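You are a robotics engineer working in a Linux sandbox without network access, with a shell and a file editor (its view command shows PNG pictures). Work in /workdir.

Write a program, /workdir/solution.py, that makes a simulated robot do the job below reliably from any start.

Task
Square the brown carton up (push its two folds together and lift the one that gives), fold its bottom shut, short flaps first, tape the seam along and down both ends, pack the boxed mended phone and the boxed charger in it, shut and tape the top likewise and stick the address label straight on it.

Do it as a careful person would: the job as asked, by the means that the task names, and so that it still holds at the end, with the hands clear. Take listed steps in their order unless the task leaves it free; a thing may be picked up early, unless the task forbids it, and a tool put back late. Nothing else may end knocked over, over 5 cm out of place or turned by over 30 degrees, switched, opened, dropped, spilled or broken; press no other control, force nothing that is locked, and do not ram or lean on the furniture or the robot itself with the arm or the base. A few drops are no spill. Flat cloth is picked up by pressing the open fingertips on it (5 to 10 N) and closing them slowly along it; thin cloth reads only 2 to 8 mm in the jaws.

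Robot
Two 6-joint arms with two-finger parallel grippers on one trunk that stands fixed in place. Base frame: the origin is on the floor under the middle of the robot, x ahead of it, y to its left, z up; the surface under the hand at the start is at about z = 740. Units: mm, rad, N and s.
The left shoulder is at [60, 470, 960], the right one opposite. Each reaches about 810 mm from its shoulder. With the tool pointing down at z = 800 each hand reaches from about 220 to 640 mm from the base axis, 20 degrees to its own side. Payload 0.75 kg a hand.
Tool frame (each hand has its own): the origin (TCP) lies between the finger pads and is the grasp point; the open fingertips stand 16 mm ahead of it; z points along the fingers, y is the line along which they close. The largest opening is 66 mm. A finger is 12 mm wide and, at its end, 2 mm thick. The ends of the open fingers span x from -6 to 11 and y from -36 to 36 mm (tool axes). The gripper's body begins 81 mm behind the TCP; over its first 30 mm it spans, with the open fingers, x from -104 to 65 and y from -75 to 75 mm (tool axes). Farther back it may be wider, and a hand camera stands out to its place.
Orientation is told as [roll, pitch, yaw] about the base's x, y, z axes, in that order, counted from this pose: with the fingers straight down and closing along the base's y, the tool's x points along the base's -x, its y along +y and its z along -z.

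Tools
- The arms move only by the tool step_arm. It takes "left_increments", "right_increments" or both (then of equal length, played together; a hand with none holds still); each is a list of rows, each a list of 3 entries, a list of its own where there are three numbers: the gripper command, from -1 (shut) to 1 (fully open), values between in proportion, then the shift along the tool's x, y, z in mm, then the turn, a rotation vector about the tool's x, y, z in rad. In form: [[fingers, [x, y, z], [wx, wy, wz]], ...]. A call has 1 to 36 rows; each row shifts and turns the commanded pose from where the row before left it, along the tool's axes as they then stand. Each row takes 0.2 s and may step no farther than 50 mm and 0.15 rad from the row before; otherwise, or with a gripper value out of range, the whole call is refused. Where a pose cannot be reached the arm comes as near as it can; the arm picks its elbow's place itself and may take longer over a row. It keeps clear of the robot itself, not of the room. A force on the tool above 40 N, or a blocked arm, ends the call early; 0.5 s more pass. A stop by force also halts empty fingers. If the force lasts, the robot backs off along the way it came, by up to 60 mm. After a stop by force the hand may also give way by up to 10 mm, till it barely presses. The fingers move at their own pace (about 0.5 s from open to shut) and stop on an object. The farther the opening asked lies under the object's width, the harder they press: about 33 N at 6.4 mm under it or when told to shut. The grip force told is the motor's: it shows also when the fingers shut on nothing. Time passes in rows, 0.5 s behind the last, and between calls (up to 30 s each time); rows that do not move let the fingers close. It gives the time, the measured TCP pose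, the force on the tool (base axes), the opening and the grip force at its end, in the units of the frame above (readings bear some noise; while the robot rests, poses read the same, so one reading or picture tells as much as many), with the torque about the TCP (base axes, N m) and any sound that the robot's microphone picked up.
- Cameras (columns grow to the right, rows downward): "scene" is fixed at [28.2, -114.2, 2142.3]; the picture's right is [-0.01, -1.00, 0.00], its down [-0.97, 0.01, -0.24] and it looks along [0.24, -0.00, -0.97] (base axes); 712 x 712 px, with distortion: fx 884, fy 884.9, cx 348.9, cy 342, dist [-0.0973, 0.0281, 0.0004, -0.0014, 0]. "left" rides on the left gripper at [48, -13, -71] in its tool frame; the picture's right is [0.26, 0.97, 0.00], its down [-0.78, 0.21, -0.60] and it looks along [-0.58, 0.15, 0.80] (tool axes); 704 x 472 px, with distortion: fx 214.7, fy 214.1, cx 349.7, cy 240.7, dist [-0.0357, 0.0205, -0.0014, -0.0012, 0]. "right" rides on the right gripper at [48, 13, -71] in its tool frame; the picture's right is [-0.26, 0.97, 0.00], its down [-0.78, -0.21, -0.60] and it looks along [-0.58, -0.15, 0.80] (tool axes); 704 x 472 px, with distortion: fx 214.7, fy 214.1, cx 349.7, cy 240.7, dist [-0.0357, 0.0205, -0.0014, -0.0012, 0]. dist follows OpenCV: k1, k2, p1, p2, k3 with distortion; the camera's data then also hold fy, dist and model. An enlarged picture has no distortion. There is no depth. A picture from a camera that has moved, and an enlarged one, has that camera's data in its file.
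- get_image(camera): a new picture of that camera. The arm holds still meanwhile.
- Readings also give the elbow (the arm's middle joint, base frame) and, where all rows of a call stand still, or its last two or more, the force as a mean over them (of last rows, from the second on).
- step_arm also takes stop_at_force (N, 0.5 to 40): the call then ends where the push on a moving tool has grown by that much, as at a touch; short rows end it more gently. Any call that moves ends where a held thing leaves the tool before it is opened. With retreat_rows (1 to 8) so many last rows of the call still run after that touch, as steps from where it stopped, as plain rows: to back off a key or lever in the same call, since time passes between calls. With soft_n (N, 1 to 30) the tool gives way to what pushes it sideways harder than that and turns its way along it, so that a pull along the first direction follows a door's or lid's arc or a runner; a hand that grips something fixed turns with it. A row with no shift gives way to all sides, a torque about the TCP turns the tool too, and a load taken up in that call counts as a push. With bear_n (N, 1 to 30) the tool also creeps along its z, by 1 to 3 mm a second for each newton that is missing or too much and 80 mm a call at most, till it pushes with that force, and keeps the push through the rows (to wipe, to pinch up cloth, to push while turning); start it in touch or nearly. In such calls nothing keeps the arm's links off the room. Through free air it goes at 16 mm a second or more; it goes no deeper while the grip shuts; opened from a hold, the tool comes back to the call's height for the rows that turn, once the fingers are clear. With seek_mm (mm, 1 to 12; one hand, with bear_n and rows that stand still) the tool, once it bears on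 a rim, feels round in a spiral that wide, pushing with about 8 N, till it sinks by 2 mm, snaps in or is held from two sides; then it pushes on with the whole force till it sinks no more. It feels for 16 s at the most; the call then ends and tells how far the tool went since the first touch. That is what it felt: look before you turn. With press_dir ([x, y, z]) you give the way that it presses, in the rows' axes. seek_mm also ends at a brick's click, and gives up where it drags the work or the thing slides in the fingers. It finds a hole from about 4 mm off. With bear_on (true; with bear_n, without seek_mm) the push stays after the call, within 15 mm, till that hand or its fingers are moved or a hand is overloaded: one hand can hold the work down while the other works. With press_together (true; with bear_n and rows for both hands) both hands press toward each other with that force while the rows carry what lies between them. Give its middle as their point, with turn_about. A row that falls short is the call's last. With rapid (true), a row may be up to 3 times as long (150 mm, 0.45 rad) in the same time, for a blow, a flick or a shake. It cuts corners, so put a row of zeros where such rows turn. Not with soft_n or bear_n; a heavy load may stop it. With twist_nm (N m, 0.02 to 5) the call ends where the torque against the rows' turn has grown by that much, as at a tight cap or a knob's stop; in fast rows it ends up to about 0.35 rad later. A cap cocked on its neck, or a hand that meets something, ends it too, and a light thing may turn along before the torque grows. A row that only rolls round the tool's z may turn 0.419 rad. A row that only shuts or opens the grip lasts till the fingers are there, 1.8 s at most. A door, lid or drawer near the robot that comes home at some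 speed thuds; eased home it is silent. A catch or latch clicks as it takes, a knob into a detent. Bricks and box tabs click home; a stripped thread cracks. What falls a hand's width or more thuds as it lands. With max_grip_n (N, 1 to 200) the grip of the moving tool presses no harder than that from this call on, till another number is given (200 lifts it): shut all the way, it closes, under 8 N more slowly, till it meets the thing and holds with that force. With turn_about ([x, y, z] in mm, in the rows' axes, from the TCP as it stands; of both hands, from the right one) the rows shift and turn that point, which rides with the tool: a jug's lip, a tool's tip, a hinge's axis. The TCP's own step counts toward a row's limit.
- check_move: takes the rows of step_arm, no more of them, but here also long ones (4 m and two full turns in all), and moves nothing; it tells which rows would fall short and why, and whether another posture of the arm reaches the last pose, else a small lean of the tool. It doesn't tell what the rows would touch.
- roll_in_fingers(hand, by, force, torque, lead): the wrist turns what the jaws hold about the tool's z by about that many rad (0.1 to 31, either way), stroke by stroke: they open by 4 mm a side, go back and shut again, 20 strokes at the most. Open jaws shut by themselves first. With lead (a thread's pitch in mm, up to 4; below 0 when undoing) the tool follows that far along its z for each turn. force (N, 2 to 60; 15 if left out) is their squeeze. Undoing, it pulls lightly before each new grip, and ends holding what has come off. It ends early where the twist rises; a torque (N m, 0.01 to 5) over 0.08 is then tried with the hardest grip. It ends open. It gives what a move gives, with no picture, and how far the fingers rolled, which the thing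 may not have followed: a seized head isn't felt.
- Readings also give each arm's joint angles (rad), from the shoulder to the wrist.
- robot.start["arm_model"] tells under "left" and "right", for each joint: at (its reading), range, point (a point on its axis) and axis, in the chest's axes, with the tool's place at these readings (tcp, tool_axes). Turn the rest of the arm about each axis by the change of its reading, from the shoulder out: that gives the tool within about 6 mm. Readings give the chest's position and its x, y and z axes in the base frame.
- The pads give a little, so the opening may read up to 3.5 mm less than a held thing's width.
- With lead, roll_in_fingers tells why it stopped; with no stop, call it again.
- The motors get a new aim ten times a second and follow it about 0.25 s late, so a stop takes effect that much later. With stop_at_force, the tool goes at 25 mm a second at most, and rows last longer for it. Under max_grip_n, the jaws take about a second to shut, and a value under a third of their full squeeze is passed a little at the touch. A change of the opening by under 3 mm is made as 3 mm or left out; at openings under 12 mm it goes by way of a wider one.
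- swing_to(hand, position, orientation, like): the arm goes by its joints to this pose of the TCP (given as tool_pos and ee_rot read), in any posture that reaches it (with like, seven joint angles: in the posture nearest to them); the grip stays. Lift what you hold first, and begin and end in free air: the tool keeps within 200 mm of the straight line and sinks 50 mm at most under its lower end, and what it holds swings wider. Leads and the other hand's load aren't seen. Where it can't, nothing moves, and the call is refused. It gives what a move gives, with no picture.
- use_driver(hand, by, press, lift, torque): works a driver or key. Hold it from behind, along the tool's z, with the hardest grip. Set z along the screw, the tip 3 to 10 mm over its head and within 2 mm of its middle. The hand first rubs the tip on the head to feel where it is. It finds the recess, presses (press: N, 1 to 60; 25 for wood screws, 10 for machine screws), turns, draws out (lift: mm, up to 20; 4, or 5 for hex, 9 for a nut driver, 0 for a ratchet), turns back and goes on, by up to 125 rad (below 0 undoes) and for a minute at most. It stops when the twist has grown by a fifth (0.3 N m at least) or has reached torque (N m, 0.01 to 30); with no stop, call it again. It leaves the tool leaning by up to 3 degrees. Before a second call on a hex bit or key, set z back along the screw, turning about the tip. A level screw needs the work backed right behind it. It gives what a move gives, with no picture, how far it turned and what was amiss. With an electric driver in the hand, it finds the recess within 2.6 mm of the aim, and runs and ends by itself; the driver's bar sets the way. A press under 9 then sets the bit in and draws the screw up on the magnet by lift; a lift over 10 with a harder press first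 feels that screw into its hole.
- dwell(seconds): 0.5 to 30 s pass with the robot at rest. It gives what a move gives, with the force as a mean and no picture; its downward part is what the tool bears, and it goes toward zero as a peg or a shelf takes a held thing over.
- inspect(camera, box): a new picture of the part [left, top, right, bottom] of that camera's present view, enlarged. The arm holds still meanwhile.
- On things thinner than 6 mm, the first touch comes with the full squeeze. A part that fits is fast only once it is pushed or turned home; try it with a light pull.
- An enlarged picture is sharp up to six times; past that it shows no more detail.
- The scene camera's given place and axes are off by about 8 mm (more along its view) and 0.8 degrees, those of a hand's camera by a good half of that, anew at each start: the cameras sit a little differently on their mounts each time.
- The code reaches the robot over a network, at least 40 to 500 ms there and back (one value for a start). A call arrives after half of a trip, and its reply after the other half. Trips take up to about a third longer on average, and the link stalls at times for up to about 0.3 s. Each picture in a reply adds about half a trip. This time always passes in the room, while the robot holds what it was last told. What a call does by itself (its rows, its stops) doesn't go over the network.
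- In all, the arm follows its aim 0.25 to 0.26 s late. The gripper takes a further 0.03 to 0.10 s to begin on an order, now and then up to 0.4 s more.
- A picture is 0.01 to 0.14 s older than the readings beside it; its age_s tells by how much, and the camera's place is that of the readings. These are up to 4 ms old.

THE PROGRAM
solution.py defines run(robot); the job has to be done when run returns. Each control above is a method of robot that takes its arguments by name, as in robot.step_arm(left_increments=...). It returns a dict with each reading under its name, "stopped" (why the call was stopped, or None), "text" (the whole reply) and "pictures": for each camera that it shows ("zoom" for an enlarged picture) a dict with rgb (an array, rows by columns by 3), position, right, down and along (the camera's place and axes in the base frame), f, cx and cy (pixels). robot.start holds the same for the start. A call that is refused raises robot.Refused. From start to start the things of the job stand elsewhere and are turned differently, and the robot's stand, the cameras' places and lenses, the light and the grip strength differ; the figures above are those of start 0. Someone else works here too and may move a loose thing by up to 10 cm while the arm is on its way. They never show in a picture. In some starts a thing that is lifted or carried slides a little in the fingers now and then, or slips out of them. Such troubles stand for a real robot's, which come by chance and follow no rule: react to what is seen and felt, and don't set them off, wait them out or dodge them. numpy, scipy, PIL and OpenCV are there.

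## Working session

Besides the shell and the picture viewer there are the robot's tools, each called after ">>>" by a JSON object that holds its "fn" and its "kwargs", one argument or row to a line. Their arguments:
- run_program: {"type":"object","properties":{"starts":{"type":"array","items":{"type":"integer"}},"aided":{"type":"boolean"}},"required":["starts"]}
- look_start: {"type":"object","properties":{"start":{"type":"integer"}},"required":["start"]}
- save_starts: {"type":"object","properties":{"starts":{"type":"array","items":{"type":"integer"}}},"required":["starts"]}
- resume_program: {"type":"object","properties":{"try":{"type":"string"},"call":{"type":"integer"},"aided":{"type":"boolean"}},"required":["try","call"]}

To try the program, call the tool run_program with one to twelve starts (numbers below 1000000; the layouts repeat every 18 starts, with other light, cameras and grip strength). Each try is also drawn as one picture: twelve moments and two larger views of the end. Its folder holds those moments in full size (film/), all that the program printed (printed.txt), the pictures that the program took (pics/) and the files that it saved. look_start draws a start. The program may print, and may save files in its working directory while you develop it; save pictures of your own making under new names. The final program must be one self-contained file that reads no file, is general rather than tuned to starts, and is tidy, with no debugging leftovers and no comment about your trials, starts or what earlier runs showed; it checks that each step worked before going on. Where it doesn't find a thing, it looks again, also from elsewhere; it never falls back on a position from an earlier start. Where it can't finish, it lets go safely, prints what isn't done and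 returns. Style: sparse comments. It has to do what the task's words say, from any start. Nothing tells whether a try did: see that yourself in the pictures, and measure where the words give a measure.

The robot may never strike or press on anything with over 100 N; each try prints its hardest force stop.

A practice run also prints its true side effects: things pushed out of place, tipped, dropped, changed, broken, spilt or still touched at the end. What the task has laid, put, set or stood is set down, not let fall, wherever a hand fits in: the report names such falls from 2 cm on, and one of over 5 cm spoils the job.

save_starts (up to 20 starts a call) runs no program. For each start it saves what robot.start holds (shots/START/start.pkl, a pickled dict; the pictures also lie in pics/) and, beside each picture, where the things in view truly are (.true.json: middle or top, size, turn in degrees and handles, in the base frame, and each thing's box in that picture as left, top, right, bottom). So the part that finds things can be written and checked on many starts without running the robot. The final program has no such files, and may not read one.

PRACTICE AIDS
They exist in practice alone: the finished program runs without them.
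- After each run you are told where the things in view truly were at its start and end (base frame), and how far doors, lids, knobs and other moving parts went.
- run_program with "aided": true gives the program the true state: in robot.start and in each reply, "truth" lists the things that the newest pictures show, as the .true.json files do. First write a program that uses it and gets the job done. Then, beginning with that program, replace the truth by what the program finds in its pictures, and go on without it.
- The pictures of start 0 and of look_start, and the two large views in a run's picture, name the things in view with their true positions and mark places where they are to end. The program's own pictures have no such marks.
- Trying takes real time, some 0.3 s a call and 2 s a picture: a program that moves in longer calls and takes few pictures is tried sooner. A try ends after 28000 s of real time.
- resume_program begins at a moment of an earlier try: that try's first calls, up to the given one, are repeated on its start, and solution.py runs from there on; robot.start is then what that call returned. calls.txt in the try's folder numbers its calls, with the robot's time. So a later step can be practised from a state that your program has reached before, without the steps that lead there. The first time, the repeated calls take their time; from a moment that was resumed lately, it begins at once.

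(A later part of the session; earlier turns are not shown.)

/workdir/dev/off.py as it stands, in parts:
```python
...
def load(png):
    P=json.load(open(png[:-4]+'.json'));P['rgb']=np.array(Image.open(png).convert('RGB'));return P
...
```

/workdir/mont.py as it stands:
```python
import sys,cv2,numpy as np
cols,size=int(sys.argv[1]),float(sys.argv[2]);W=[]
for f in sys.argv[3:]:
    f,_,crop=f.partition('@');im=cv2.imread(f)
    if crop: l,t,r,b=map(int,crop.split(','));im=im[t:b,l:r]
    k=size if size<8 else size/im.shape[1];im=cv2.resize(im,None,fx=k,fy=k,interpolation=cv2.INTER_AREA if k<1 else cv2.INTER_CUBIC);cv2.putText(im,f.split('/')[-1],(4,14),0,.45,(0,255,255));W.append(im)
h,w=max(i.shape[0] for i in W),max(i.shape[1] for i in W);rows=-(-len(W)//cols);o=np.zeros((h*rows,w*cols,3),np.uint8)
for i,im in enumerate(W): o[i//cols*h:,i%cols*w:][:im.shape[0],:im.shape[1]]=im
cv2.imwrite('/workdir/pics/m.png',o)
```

View /workdir/start0/pics/000_scene.png

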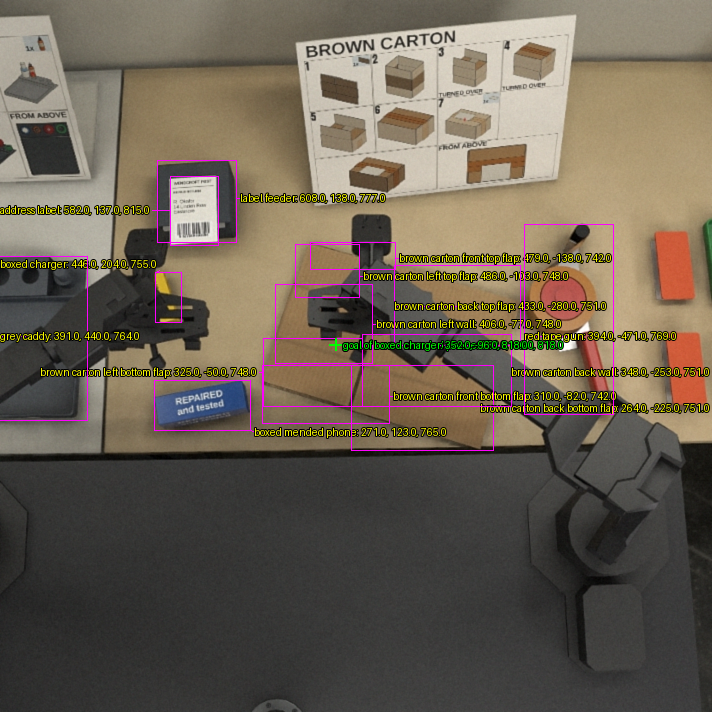

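View /workdir/pics/lay.png

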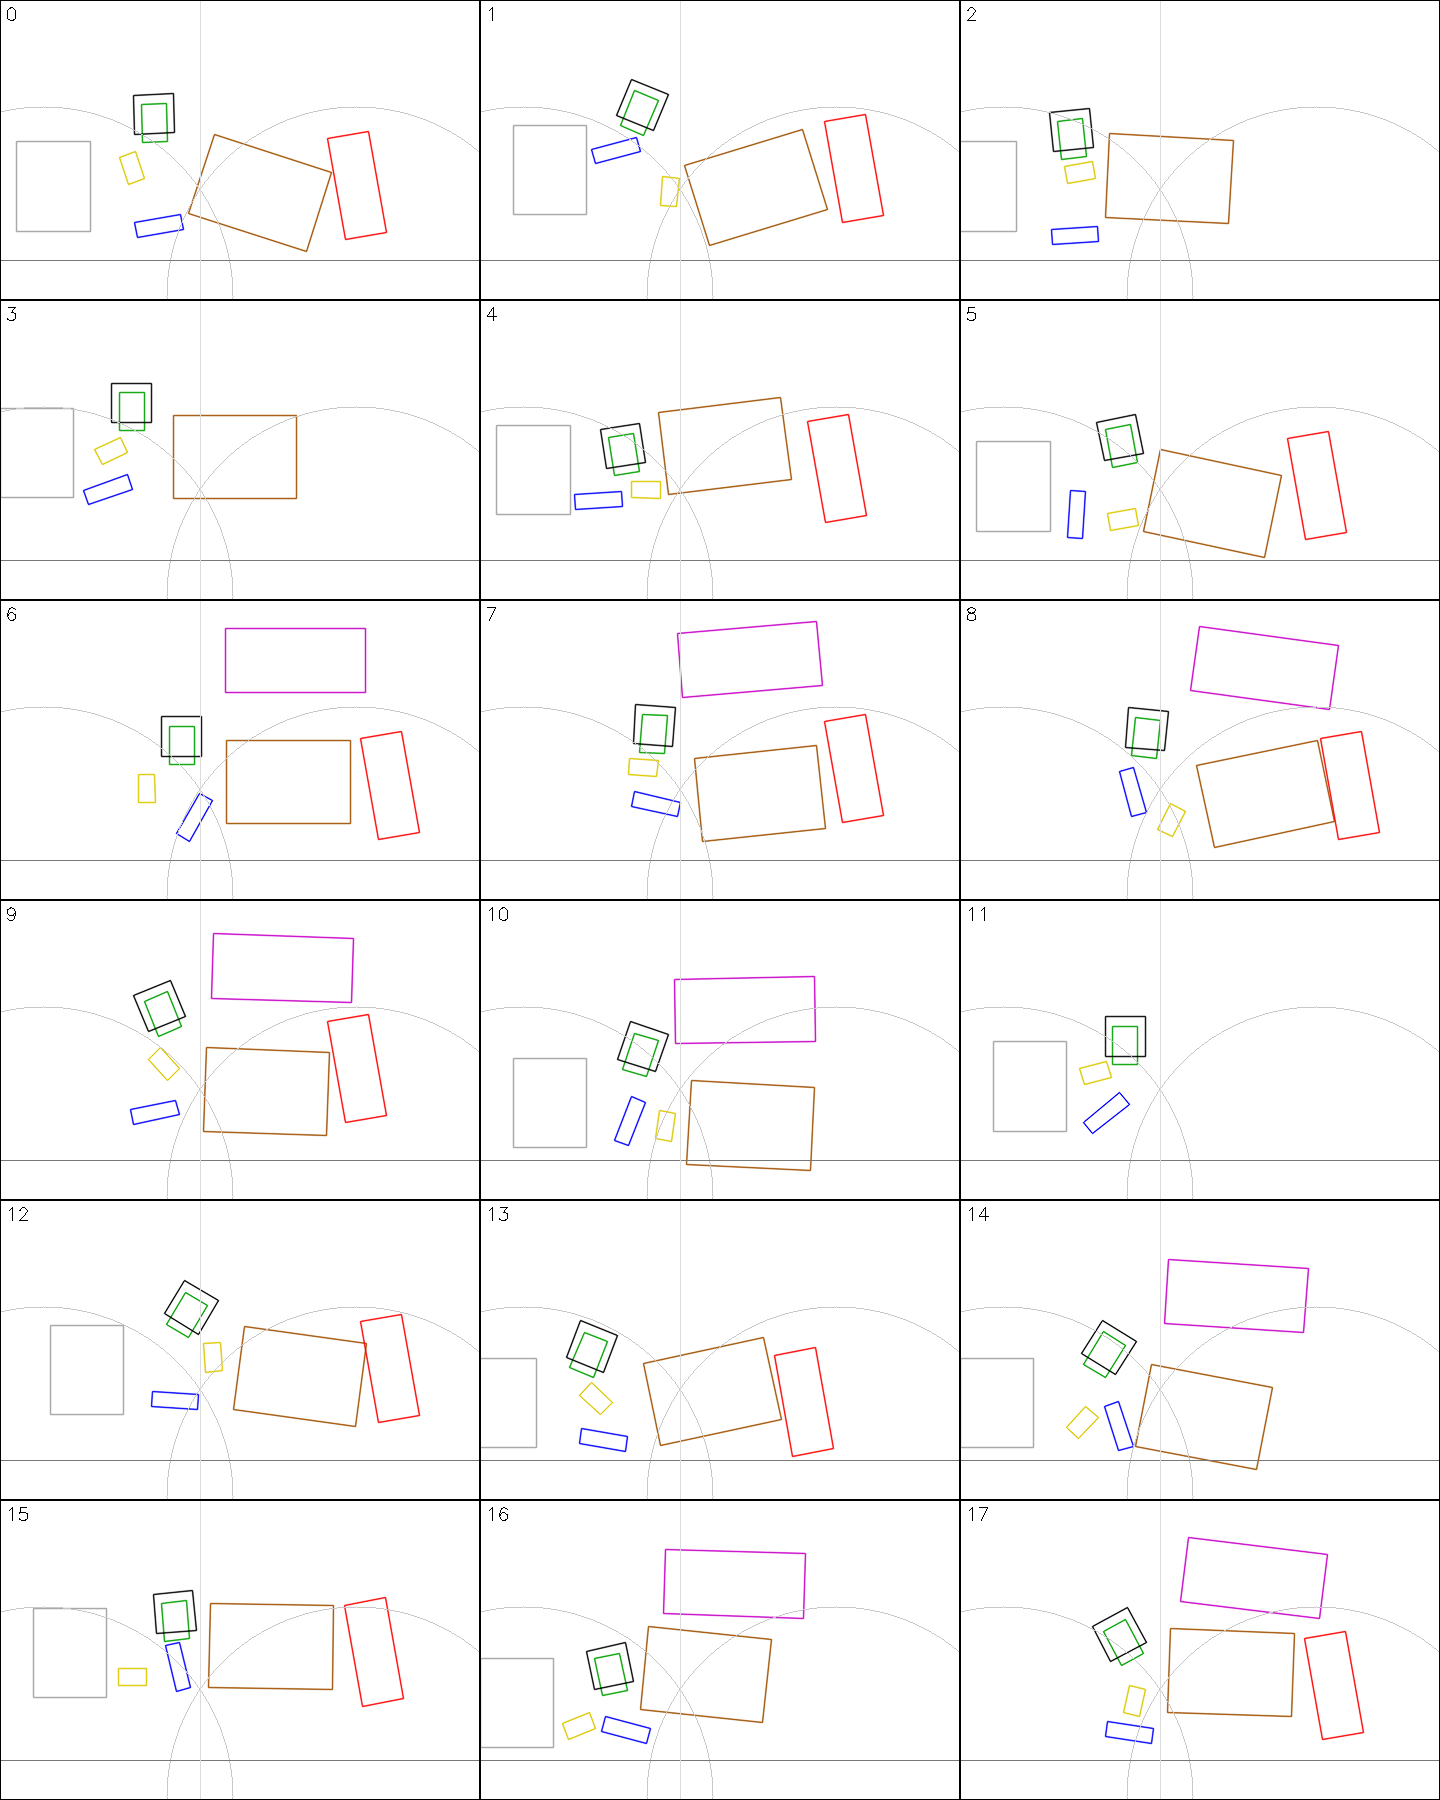

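```bash
cd /workdir && cat start0/pics/000_scene.true.json 2>/dev/null | head -5; ls shots/0 shots/0/pics; python3 -c "
import json
t=json.load(open('shots/17/pics/000_scene.true.json'))
for x in (t if isinstance(t,list) else t.get('things',t)): print(x)
"; ls runs | tail -8; ls runs/060_start17 runs/060_start17/pics; cat runs/055_start17/printed.txt | cut -c1-220 | tail -40
```

```text
shots/0:
pics
start.pkl

shots/0/pics:
000_left.json
000_left.png
000_left.true.json
000_right.json
000_right.png
000_right.true.json
000_scene.json
000_scene.png
000_scene.true.json
{'name': 'brown carton', 'centre': [435.0, -138.0, 742.0], 'size': [220.0, 101.0, 4.0], 'yaw': -92.0, 'tilt': 0, 'foot_top_z': [740.0, 743.0]}
{'name': 'boxed mended phone', 'centre': [252.0, 91.0, 765.0], 'size': [140.0, 45.0, 50.0], 'yaw': -98.0, 'tilt': 0, 'foot_top_z': [740.0, 790.0], 'box': [193, 376, 276, 446]}
{'name': 'brown carton inside', 'top': [390.0, -136.0, 818.0], 'size': [208.0, 138.0], 'yaw': -92.0}
{'name': 'boxed charger', 'centre': [347.0, 77.0, 755.0], 'size': [85.0, 50.0, 30.0], 'yaw': 167.0, 'tilt': 0, 'foot_top_z': [740.0, 770.0], 'box': [242, 344, 293, 398]}
{'name': 'address label', 'centre': [523.0, 110.0, 815.0], 'size': [76.0, 114.0, 0.0], 'yaw': -62.0, 'tilt': 0, 'foot_top_z': [814.0, 816.0], 'box': [274, 247, 316, 301]}
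{'name': 'brown carton back wall', 'centre': [430.0, -288.0, 751.0], 'moves': 'turns', 'axis': [-1.0, 0.03, 0.0], 'pivot': [426.0, -398.0, 749.0], 'now': 178.0, 'shut_open': [90.0, 0.0], 'box': [402, 364, 534, 467]}
{'name': 'brown carton back bottom flap', 'centre': [341.0, -285.0, 751.0], 'handles': [[310.0, -319.0, 751.0]], 'moves': 'turns', 'axis': [-0.03, -1.0, 0.0], 'pivot': [379.0, -286.0, 751.0], 'now': 0.0, 'shut_open': [90.0, 0.0], 'box': [387, 411, 517, 505]}
{'name': 'brown carton back top flap', 'centre': [518.0, -291.0, 751.0], 'handles': [[548.0, -292.0, 751.0]], 'moves': 'turns', 'axis': [0.03, 1.0, 0.0], 'pivot': [480.0, -289.0, 751.0], 'now': 0.0, 'shut_open': [90.0, 0.0], 'box': [427, 343, 526, 410]}
{'name': 'brown carton front bottom flap', 'centre': [346.0, -135.0, 742.0], 'handles': [[317.0, -98.0, 742.0]], 'moves': 'turns', 'axis': [0.03, 1.0, 0.0], 'pivot': [384.0, -136.0, 742.0], 'now': 0.0, 'shut_open': [90.0, 0.0], 'box': [310, 411, 420, 467]}
{'name': 'brown carton left wall', 'centre': [436.0, -103.0, 748.0], 'moves': 'turns', 'axis': [-1.0, 0.03, 0.0], 'pivot': [433.0, -178.0, 749.0], 'now': 2.0, 'shut_open': [90.0, 0.0], 'box': [329, 334, 425, 409]}
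{'name': 'brown carton left bottom flap', 'centre': [351.0, -100.0, 748.0], 'handles': [[320.0, -123.0, 749.0]], 'moves': 'turns', 'axis': [-0.03, -1.0, 0.03], 'pivot': [389.0, -101.0, 748.0], 'now': 0.0, 'shut_open': [90.0, 0.0], 'box': [311, 375, 403, 446]}
{'name': 'brown carton front top flap', 'centre': [523.0, -141.0, 742.0], 'handles': [[553.0, -142.0, 742.0]], 'moves': 'turns', 'axis': [-0.03, -1.0, 0.0], 'pivot': [485.0, -140.0, 742.0], 'now': 0.0, 'shut_open': [90.0, 0.0], 'box': [373, 304, 432, 365]}
{'name': 'brown carton left top flap', 'centre': [521.0, -106.0, 748.0], 'handles': [[550.0, -107.0, 748.0]], 'moves': 'turns', 'axis': [0.03, 1.0, -0.03], 'pivot': [483.0, -104.0, 748.0], 'now': 0.0, 'shut_open': [90.0, 0.0], 'box': [354, 304, 430, 365]}
{'name': 'label feeder', 'centre': [546.0, 122.0, 777.0], 'size': [120.0, 118.0, 75.0], 'yaw': -62.0, 'tilt': 0, 'foot_top_z': [740.0, 815.0], 'box': [262, 236, 327, 305]}
{'name': 'red tape gun', 'centre': [394.0, -521.0, 769.0], 'size': [307.0, 125.0, 58.0], 'yaw': 10.0, 'tilt': 0, 'foot_top_z': [740.0, 798.0], 'handles': [[305.0, -554.0, 769.0]], 'box': [586, 401, 641, 548]}
{'name': 'leaflet', 'centre': [716.0, -282.0, 873.0], 'size': [420.0, 193.0, 265.0], 'yaw': -97.0, 'tilt': 0, 'foot_top_z': [740.0, 1005.0], 'box': [400, 133, 689, 379]}
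053_start17
054_start17
055_start17
056_start17
057_start17
058_start17
059_start17
060_start17
runs/060_start17:
calls.txt
film
film.png
mark_cut.pkl
mark_end.pkl
mark_more.pkl
mark_near.pkl
mark_peek.pkl
pics
printed.txt
solution.py

runs/060_start17/pics:
496_scene.json
496_scene.png
497_scene.json
497_scene.png
498_right.json
498_right.png
517_right.json
517_right.png
535_zoom.json
535_zoom.png
540_zoom.json
540_zoom.png
out  l e[-4, -7, 2] F[-5, 5, -2] T[-0.1, -0.1, 0.1] r e[-2, 6, 3] F[0, 5, -4] T[0.1, -0.1, -0.2] [378.0, -188.0, 792.0] -180.0 90 pitch -180 btf=-16.5 ftf=-16.2 ltf=1.2 lw=87.4 rtf=0.0 
out  l e[-5, -7, 5] F[4, -14, 0] T[-0.3, -0.0, 0.2] r e[-3, 5, 3] F[2, 7, 5] T[0.1, 0.0, 0.0] [378.0, -187.0, 792.0] -180.0 90 pitch -180 btf=-29.1 ftf=-32.5 ltf=1.2 lw=87.4 rtf=0.0 
out  l e[-4, -9, 12] F[6, -14, 4] T[0.1, 0.1, 0.1] r e[0, 6, 7] F[4, 8, 4] T[-0.0, 0.2, -0.0] [378.0, -187.0, 792.0] -180.0 90 pitch -180 btf=-38.8 ftf=-44.5 ltf=1.2 lw=87.4 rtf=0.0 
off  l e[1, -1, 1] F[6, -8, 3] T[-0.1, -0.2, 0.0] r e[0, 1, -2] F[6, 3, 0] T[0.0, -0.1, -0.0] [377.0, -186.0, 792.0] 180.0 90 pitch -180 btf=-16.9 ftf=-20.0 ltf=1.2 lw=87.4 rtf=0.0 
yaw by 90.0 16.9
{1: np.float64(0.49901046745346067), -1: np.float64(0.09328191577194778)}
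pinched  l e[-1, -2, -4] F[2, -1, 8] T[0.2, 0.1, -0.0] r e[-1, 0, -2] F[0, 0, 0] T[0.1, 0.1, -0.0] [377.0, -187.0, 792.0] 180.0 90 pitch -180 btf=-16.5 ftf=-20.0 ltf=1.2 lw=87.4 rtf=0.0 
turned  l e[-1, 0, -2] F[4, -8, -2] T[-0.1, 0.0, -0.0] r e[-1, 0, -2] F[0, -1, 1] T[0.0, 0.0, -0.0] [412.0, -106.0, 793.0] -135.0 89 pitch 179 btf=-17.3 ftf=-20.0 ltf=1.2 lw=87.4 rtf=0.0 
turned  l e[0, 0, -1] F[-2, 8, -2] T[-0.2, 0.0, -0.0] r e[-1, 0, -2] F[0, 0, 1] T[-0.0, 0.0, 0.0] [415.0, 2.0, 793.0] -90.0 89 pitch 179 btf=-17.5 ftf=-20.0 ltf=1.2 lw=87.4 rtf=0.0 
off  l e[-1, -1, -1] F[0, 1, -3] T[-0.2, -0.1, -0.0] r e[-1, 0, -2] F[0, 0, 0] T[0.0, 0.0, -0.0] [414.0, 3.0, 792.0] -90.0 90 pitch -180 btf=-16.9 ftf=-19.9 ltf=1.2 lw=87.4 rtf=0.0 
gap 47.9
gap 47.9 F [-0.3  0.7 -4. ]
in hand [ 8.5 -1.5 11.5] 180.0 0 err [  1.   -1.5 105.5]
down  l e[0, -1, -1] F[2, -1, 2] T[0.1, 0.1, 0.0] r e[0, 0, -2] F[0, 0, 0] T[0.0, 0.0, 0.0] [414.0, 3.0, 792.0] -90.0 90 pitch -180 btf=-16.9 ftf=-19.9 ltf=1.2 lw=87.4 rtf=0.0 
down  l e[0, -2, -2] F[1, -2, 2] T[0.2, 0.1, 0.0] r e[0, 0, -2] F[0, -1, 1] T[0.0, 0.0, 0.0] [414.0, 3.0, 792.0] -90.0 90 pitch -180 btf=-16.9 ftf=-19.9 ltf=1.2 lw=87.4 rtf=0.0 
down  l e[0, -2, -1] F[1, -2, 1] T[0.1, 0.1, 0.1] r e[0, 0, -2] F[0, -1, 1] T[-0.0, 0.0, 0.0] [414.0, 3.0, 792.0] -90.0 90 pitch -180 btf=-16.9 ftf=-19.9 ltf=1.2 lw=87.4 rtf=0.0 
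down  l e[-1, 0, -3] F[-3, 8, 1] T[0.2, 0.1, 0.0] r e[0, 0, -2] F[0, -1, -1] T[0.0, -0.0, 0.0] [414.0, 3.0, 792.0] -90.0 90 pitch -180 btf=-16.9 ftf=-19.9 ltf=1.2 lw=87.4 rtf=0.0 
boxed charger [337.0, -42.0, 762.0] 180.0 0
out  l e[2, 0, -2] F[0, 1, -3] T[-0.2, -0.0, -0.0] r e[0, 0, -2] F[0, 0, 0] T[0.0, 0.0, -0.0] [414.0, 3.0, 792.0] -90.0 90 pitch -180 btf=-16.9 ftf=-19.9 ltf=1.2 lw=87.4 rtf=0.0 
gap 44.5
gap 44.5 F [-0.1  0.1 -4.5]
in hand [ 7.9 -2.1 21.4] 0.0 0 err [  3.   -1.5 114.5]
down  l e[-1, 0, -3] F[2, -2, 1] T[0.1, 0.1, 0.0] r e[0, 0, -2] F[0, 1, 0] T[-0.0, 0.0, -0.0] [414.0, 3.0, 792.0] -90.0 90 pitch -180 btf=-16.9 ftf=-19.9 ltf=1.2 lw=87.4 rtf=0.0 
down  l e[0, -1, -2] F[2, -2, 0] T[0.1, 0.1, 0.0] r e[0, 0, -2] F[0, 0, 0] T[-0.0, 0.0, -0.0] [414.0, 3.0, 792.0] -90.0 90 pitch -180 btf=-16.9 ftf=-19.9 ltf=1.2 lw=87.4 rtf=0.0 
down  l e[-1, 1, -4] F[1, -1, 1] T[0.2, 0.0, 0.0] r e[0, 0, -2] F[0, 0, 0] T[-0.0, -0.0, 0.0] [414.0, 3.0, 792.0] -90.0 90 pitch -180 btf=-16.9 ftf=-19.9 ltf=1.2 lw=87.4 rtf=0.0 
down  l e[0, 0, -4] F[1, -2, 4] T[0.2, 0.4, 0.1] r e[0, 0, -2] F[0, 0, 0] T[0.0, 0.0, 0.0] [414.0, 3.0, 792.0] -90.0 90 pitch -180 btf=-16.9 ftf=-19.9 ltf=1.2 lw=87.4 rtf=0.0 
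boxed mended phone [339.0, 15.0, 771.0] 0.0 5
out  l e[-2, -2, -2] F[-1, 2, -4] T[-0.1, -0.1, -0.0] r e[0, 0, -2] F[0, 0, 0] T[0.0, 0.0, 0.0] [414.0, 3.0, 792.0] -90.0 90 pitch -180 btf=-16.9 ftf=-19.9 ltf=1.2 lw=87.4 rtf=0.0 
to100 t=698.5 |l [361,70,840] e[4,1,4] F[-3,9,4] g0 |r [360,-71,841] e[3,-1,5] F[-3,-8,5] g0 | box[415,2,792] y-90 t90 | bbf=90.3 btf=-16.9 fbf=90.2 ftf=-19.9 lbf=89.9 ltf=94.7 lw=87.4 rbf=90 rtf=93 rw=87.4
to140 t=700.4 |l [358,77,815] e[1,-3,4] F[-2,2,2] g0 |r [360,-79,817] e[3,3,6] F[-3,-3,3] g0 | box[415,2,792] y-90 t90 | bbf=90.3 btf=-16.9 fbf=90.2 ftf=-19.9 lbf=89.9 ltf=131.3 lw=87.4 rbf=89.9 rtf=128.7 rw=87.4
to160 t=701.9 |l [357,89,805] e[0,-3,2] F[2,-6,3] g0 |r [358,-90,806] e[1,3,4] F[2,3,3] g0 | box[415,2,792] y-90 t90 | bbf=90.2 btf=-16.9 fbf=90.2 ftf=-19.9 lbf=89.9 ltf=150.9 lw=87.4 rbf=89.9 rtf=150.9 rw=87.4
to175 t=703.4 |l [355,91,805] e[-2,-10,6] F[5,-17,0] g0 |r [357,-92,805] e[0,11,5] F[4,17,-2] g0 | box[413,2,792] y-90 t90 | bbf=90.2 btf=-16.9 fbf=90.2 ftf=-19.9 lbf=89.9 ltf=153.5 lw=87.4 rbf=89.9 rtf=155.4 rw=87.4
held t=729.2 | box[412,2,792] y-90 t90 | bbf=90.1 btf=-16.9 fbf=90.1 ftf=-19.9 lbf=89.8 ltf=153.3 lw=87.4 rbf=89.8 rtf=155 rw=87.4
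off t=733.2 | box[412,2,792] y-90 t90 | bbf=90.1 btf=-16.9 fbf=90.1 ftf=-19.9 lbf=89.8 ltf=93.1 lw=87.4 rbf=89.8 rtf=94.1 rw=87.4
yaw by -90.0 16.9
{1: np.float64(0.27481234859735537), -1: np.float64(0.08406687462101115)}
pinched  l e[1, -1, -1] F[-2, 4, 3] T[-0.2, 0.0, -0.1] r e[-2, 1, -1] F[-1, 0, 0] T[0.0, 0.1, 0.0] [414.0, 2.0, 792.0] -90.0 90 pitch -180 btf=-15.7 ftf=-19.9 ltf=93.1 lw=87.4 rtf=94.1 
turned  l e[1, 0, -2] F[-3, 8, -1] T[0.2, -0.0, 0.2] r e[-1, 1, -1] F[-2, 0, -1] T[0.1, 0.0, -0.0] [418.0, -128.0, 792.0] -134.0 90 pitch -180 btf=-16.5 ftf=-19.9 ltf=93.1 lw=87.4 rtf=94.1 
turned  l e[0, 1, -2] F[-8, 13, -1] T[-0.0, -0.0, 0.1] r e[-1, 0, -1] F[0, 0, 0] T[0.1, 0.0, 0.0] [385.0, -235.0, 792.0] -179.0 90 pitch -180 btf=-16.7 ftf=-19.9 ltf=93.1 lw=87.4 rtf=94.0 
off  l e[0, 0, -1] F[0, 1, -3] T[-0.1, -0.1, -0.0] r e[-1, 0, -1] F[-1, 1, 0] T[0.0, 0.0, 0.0] [385.0, -235.0, 792.0] -179.0 90 pitch -180 btf=-16.7 ftf=-19.9 ltf=93.1 lw=87.4 rtf=94.0 
```

```bash
cd /workdir && python3 mont.py 4 400 $(for s in 1 2 3 4 6 8 10 11 12 13 15 16; do echo shots/$s/pics/000_scene.png; done)
```

```text
(no output)
```

View /workdir/pics/m.png

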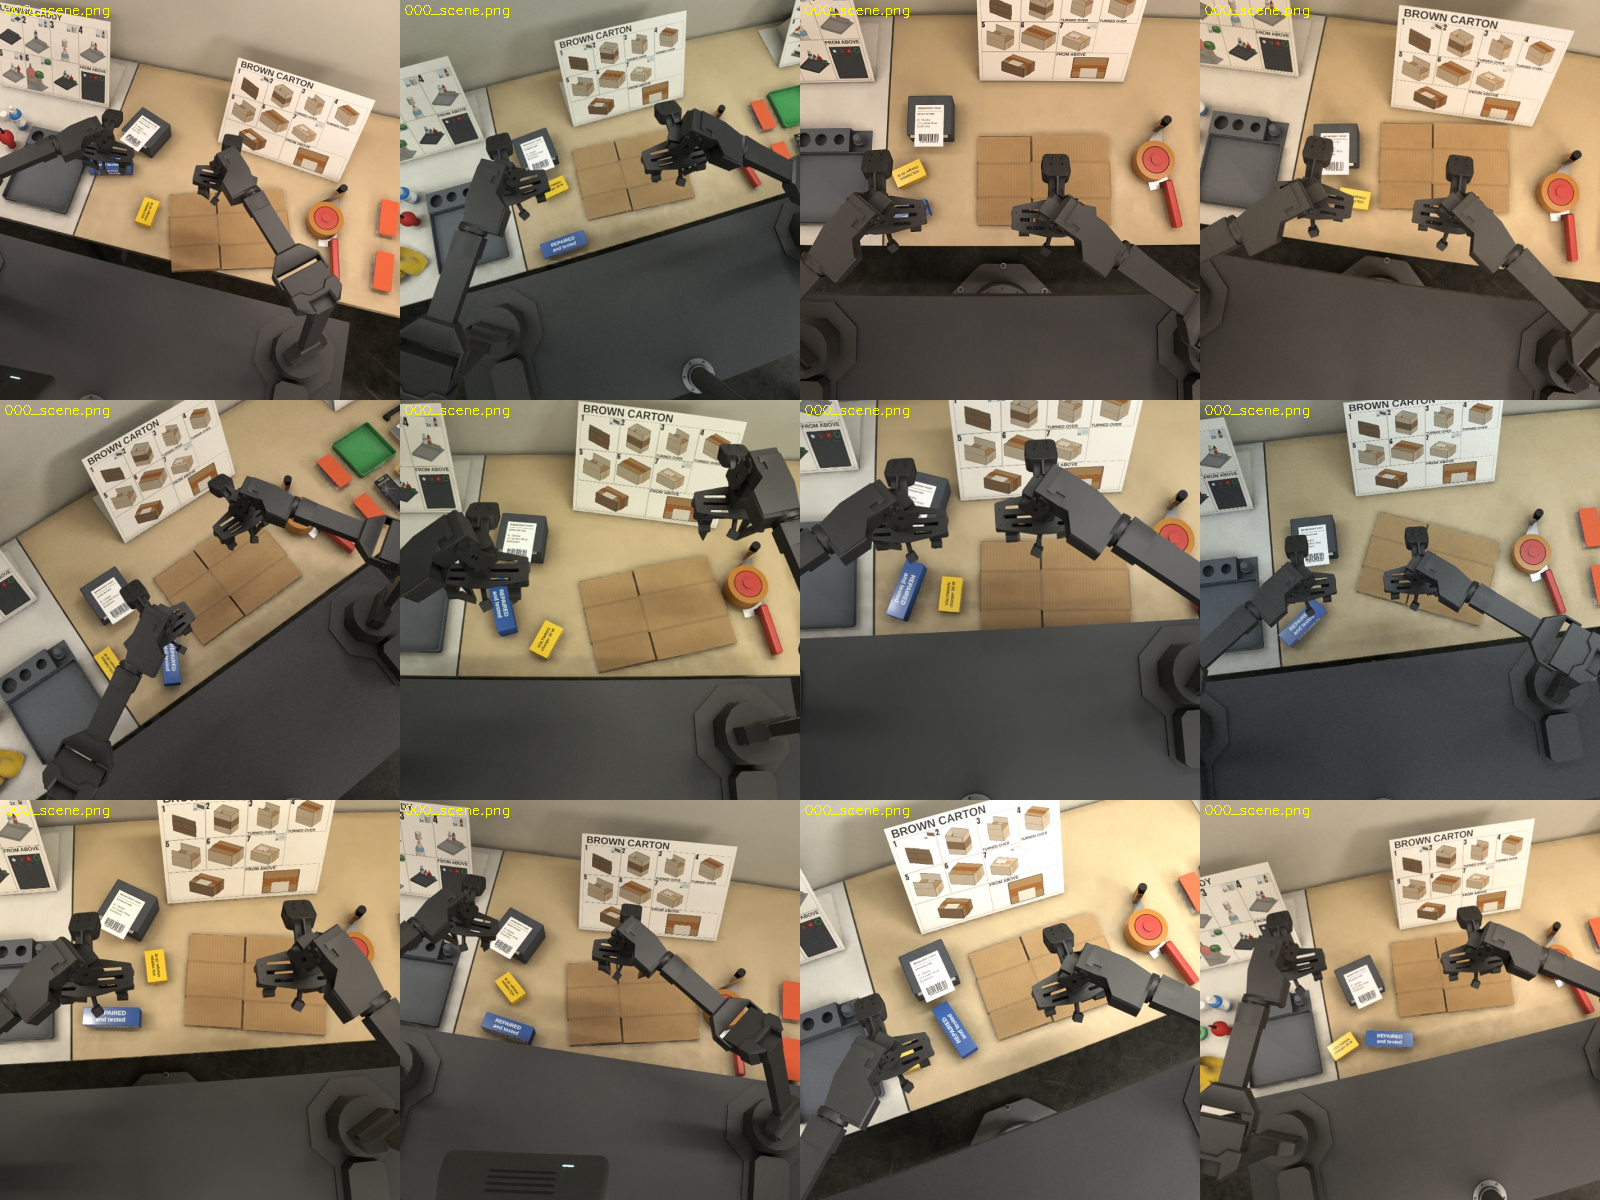

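```bash
cd /workdir && python3 -c "
import json,pickle,numpy as np
for s in range(18):
    j=json.load(open(f'shots/{s}/pics/000_scene.json'));st=pickle.load(open(f'shots/{s}/start.pkl','rb'))
    print(s,np.round(j['position']),np.round(j['along'],2),round(j['f']),st['pictures']['scene']['rgb'].shape,np.round(st['left_tool_pos']),np.round(st['right_tool_pos']),st['pictures']['right']['rgb'].shape,round(st['pictures']['right']['f']))
print(st.keys())
"; cat runs/060_start17/calls.txt | awk 'NR%40==1' | cut -c1-150; cat runs/060_start17/pics/540_zoom.json
```

```text
0 [  28. -114. 2142.] [ 0.24 -0.   -0.97] 884 (712, 712, 3) [325. 141. 991.] [ 324. -142. 1028.] (472, 704, 3) 215
1 [ -94. -239. 2082.] [ 0.4   0.1  -0.91] 815 (712, 712, 3) [399. 125. 970.] [ 371. -193. 1018.] (472, 704, 3) 215
2 [ 117.  213. 1769.] [ 0.26 -0.07 -0.96] 565 (712, 712, 3) [ 325.  309. 1060.] [ 290.  -22. 1074.] (472, 704, 3) 215
3 [ 298.   25. 1812.] [ 0.15 -0.   -0.99] 696 (712, 712, 3) [ 349.  229. 1042.] [ 346.  -76. 1028.] (472, 704, 3) 215
4 [ 250.  -28. 1790.] [ 0.16  0.02 -0.99] 667 (712, 712, 3) [ 323.  145. 1026.] [ 332. -124.  994.] (472, 704, 3) 215
5 [ -19.  -12. 1753.] [ 0.37 -0.02 -0.93] 666 (712, 712, 3) [377. 181. 990.] [ 331. -125. 1028.] (472, 704, 3) 215
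6 [  57.  110. 2100.] [ 0.27 -0.19 -0.95] 874 (712, 712, 3) [ 288.   32. 1060.] [ 392. -268. 1030.] (472, 704, 3) 215
7 [  46. -265. 2060.] [ 0.27  0.11 -0.96] 884 (712, 712, 3) [ 287.   46. 1040.] [ 353. -224.  981.] (472, 704, 3) 215
8 [  40. -137. 1703.] [ 0.36  0.   -0.93] 690 (712, 712, 3) [ 289.   27. 1068.] [ 420. -394. 1064.] (472, 704, 3) 215
9 [ 117. -117. 1748.] [ 0.3   0.04 -0.95] 680 (712, 712, 3) [ 334.  118. 1049.] [ 418. -239. 1011.] (472, 704, 3) 215
10 [ 101.  -60. 1717.] [ 0.19 -0.01 -0.98] 707 (712, 712, 3) [342.  89. 970.] [ 323. -145. 1036.] (472, 704, 3) 215
11 [ 105.  -48. 2122.] [ 0.2  -0.03 -0.98] 884 (712, 712, 3) [337. 108. 987.] [ 324. -143. 1007.] (472, 704, 3) 215
12 [ 173. -118. 1733.] [ 0.22 -0.01 -0.97] 700 (712, 712, 3) [ 352.   44. 1011.] [ 335. -298. 1052.] (472, 704, 3) 215
13 [-137.  -60. 2068.] [ 0.36  0.06 -0.93] 884 (712, 712, 3) [ 349.  304. 1028.] [349. -62. 997.] (472, 704, 3) 215
14 [ 128.  114. 1765.] [ 0.21 -0.08 -0.97] 642 (712, 712, 3) [ 386.  286. 1034.] [ 347.  -65. 1004.] (472, 704, 3) 215
15 [ 251.   15. 1726.] [ 0.24 -0.09 -0.97] 696 (712, 712, 3) [378. 178. 972.] [ 383. -168.  976.] (472, 704, 3) 215
16 [ 143.  154. 1791.] [ 0.23 -0.05 -0.97] 607 (712, 712, 3) [ 410.  334. 1042.] [ 349.  -58. 1007.] (472, 704, 3) 215
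17 [  25. -218. 1730.] [ 0.4   0.18 -0.9 ] 571 (712, 712, 3) [341.  95. 991.] [ 398. -245.  983.] (472, 704, 3) 215
dict_keys(['stopped', 'text', 'clock', 'left_tool_pos', 'left_ee_rot', 'left_contact_force', 'left_ft_torque', 'left_finger_gap', 'left_gripper_force', 'left_joint angles', 'left_elbow', 'right_tool_pos', 'right_ee_rot', 'right_contact_force', 'right_ft_torque', 'right_finger_gap', 'right_gripper_force', 'right_joint angles', 'right_elbow', 'chest position', 'chest axes', 'pictures', 'arm_model'])
1 0.2 s get_image
41 107.8 s step_arm
81 207.5 s get_image
121 311.4 s get_image
161 367.0 s get_image
201 427.7 s step_arm
241 501.5 s step_arm
281 567.9 s get_image
321 649.5 s step_arm
361 749.0 s step_arm
401 843.1 s step_arm
441 898.2 s step_arm
{"position": [25.1, -218.5, 1730.3], "right": [0.4058, -0.9139, 0.0], "down": [-0.8199, -0.3641, -0.4419], "along": [0.4038, 0.1793, -0.8971], "f": 2908.9, "cx": 194.9, "cy": -167.9, "age_s": 0.113}
```

```bash
cd /workdir && ls runs/024*/pics/*zoom.png runs/028*/pics/*zoom.png runs/037*/pics/*zoom.png runs/051*/pics/*zoom.png runs/054*/pics/*zoom.png runs/055*/pics/*zoom.png runs/056*/pics/*zoom.png; python3 mont.py 3 520 $(ls runs/028*/pics/*zoom.png | head -1) $(ls runs/037*/pics/*zoom.png| head -1) $(ls runs/051*/pics/*zoom.png| head -1) $(ls runs/054*/pics/*zoom.png| head -1) $(ls runs/055*/pics/*zoom.png| head -1) $(ls runs/056*/pics/*zoom.png| head -1)
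```

```text
runs/024_start17/pics/079_zoom.png
runs/028_start17/pics/082_zoom.png
runs/037_start17/pics/085_zoom.png
runs/037_start17/pics/140_zoom.png
runs/051_start17/pics/247_zoom.png
runs/051_start17/pics/281_zoom.png
runs/054_start17/pics/311_zoom.png
runs/055_start17/pics/313_zoom.png
runs/055_start17/pics/391_zoom.png
runs/056_start17/pics/443_zoom.png
runs/056_start17/pics/531_zoom.png
```

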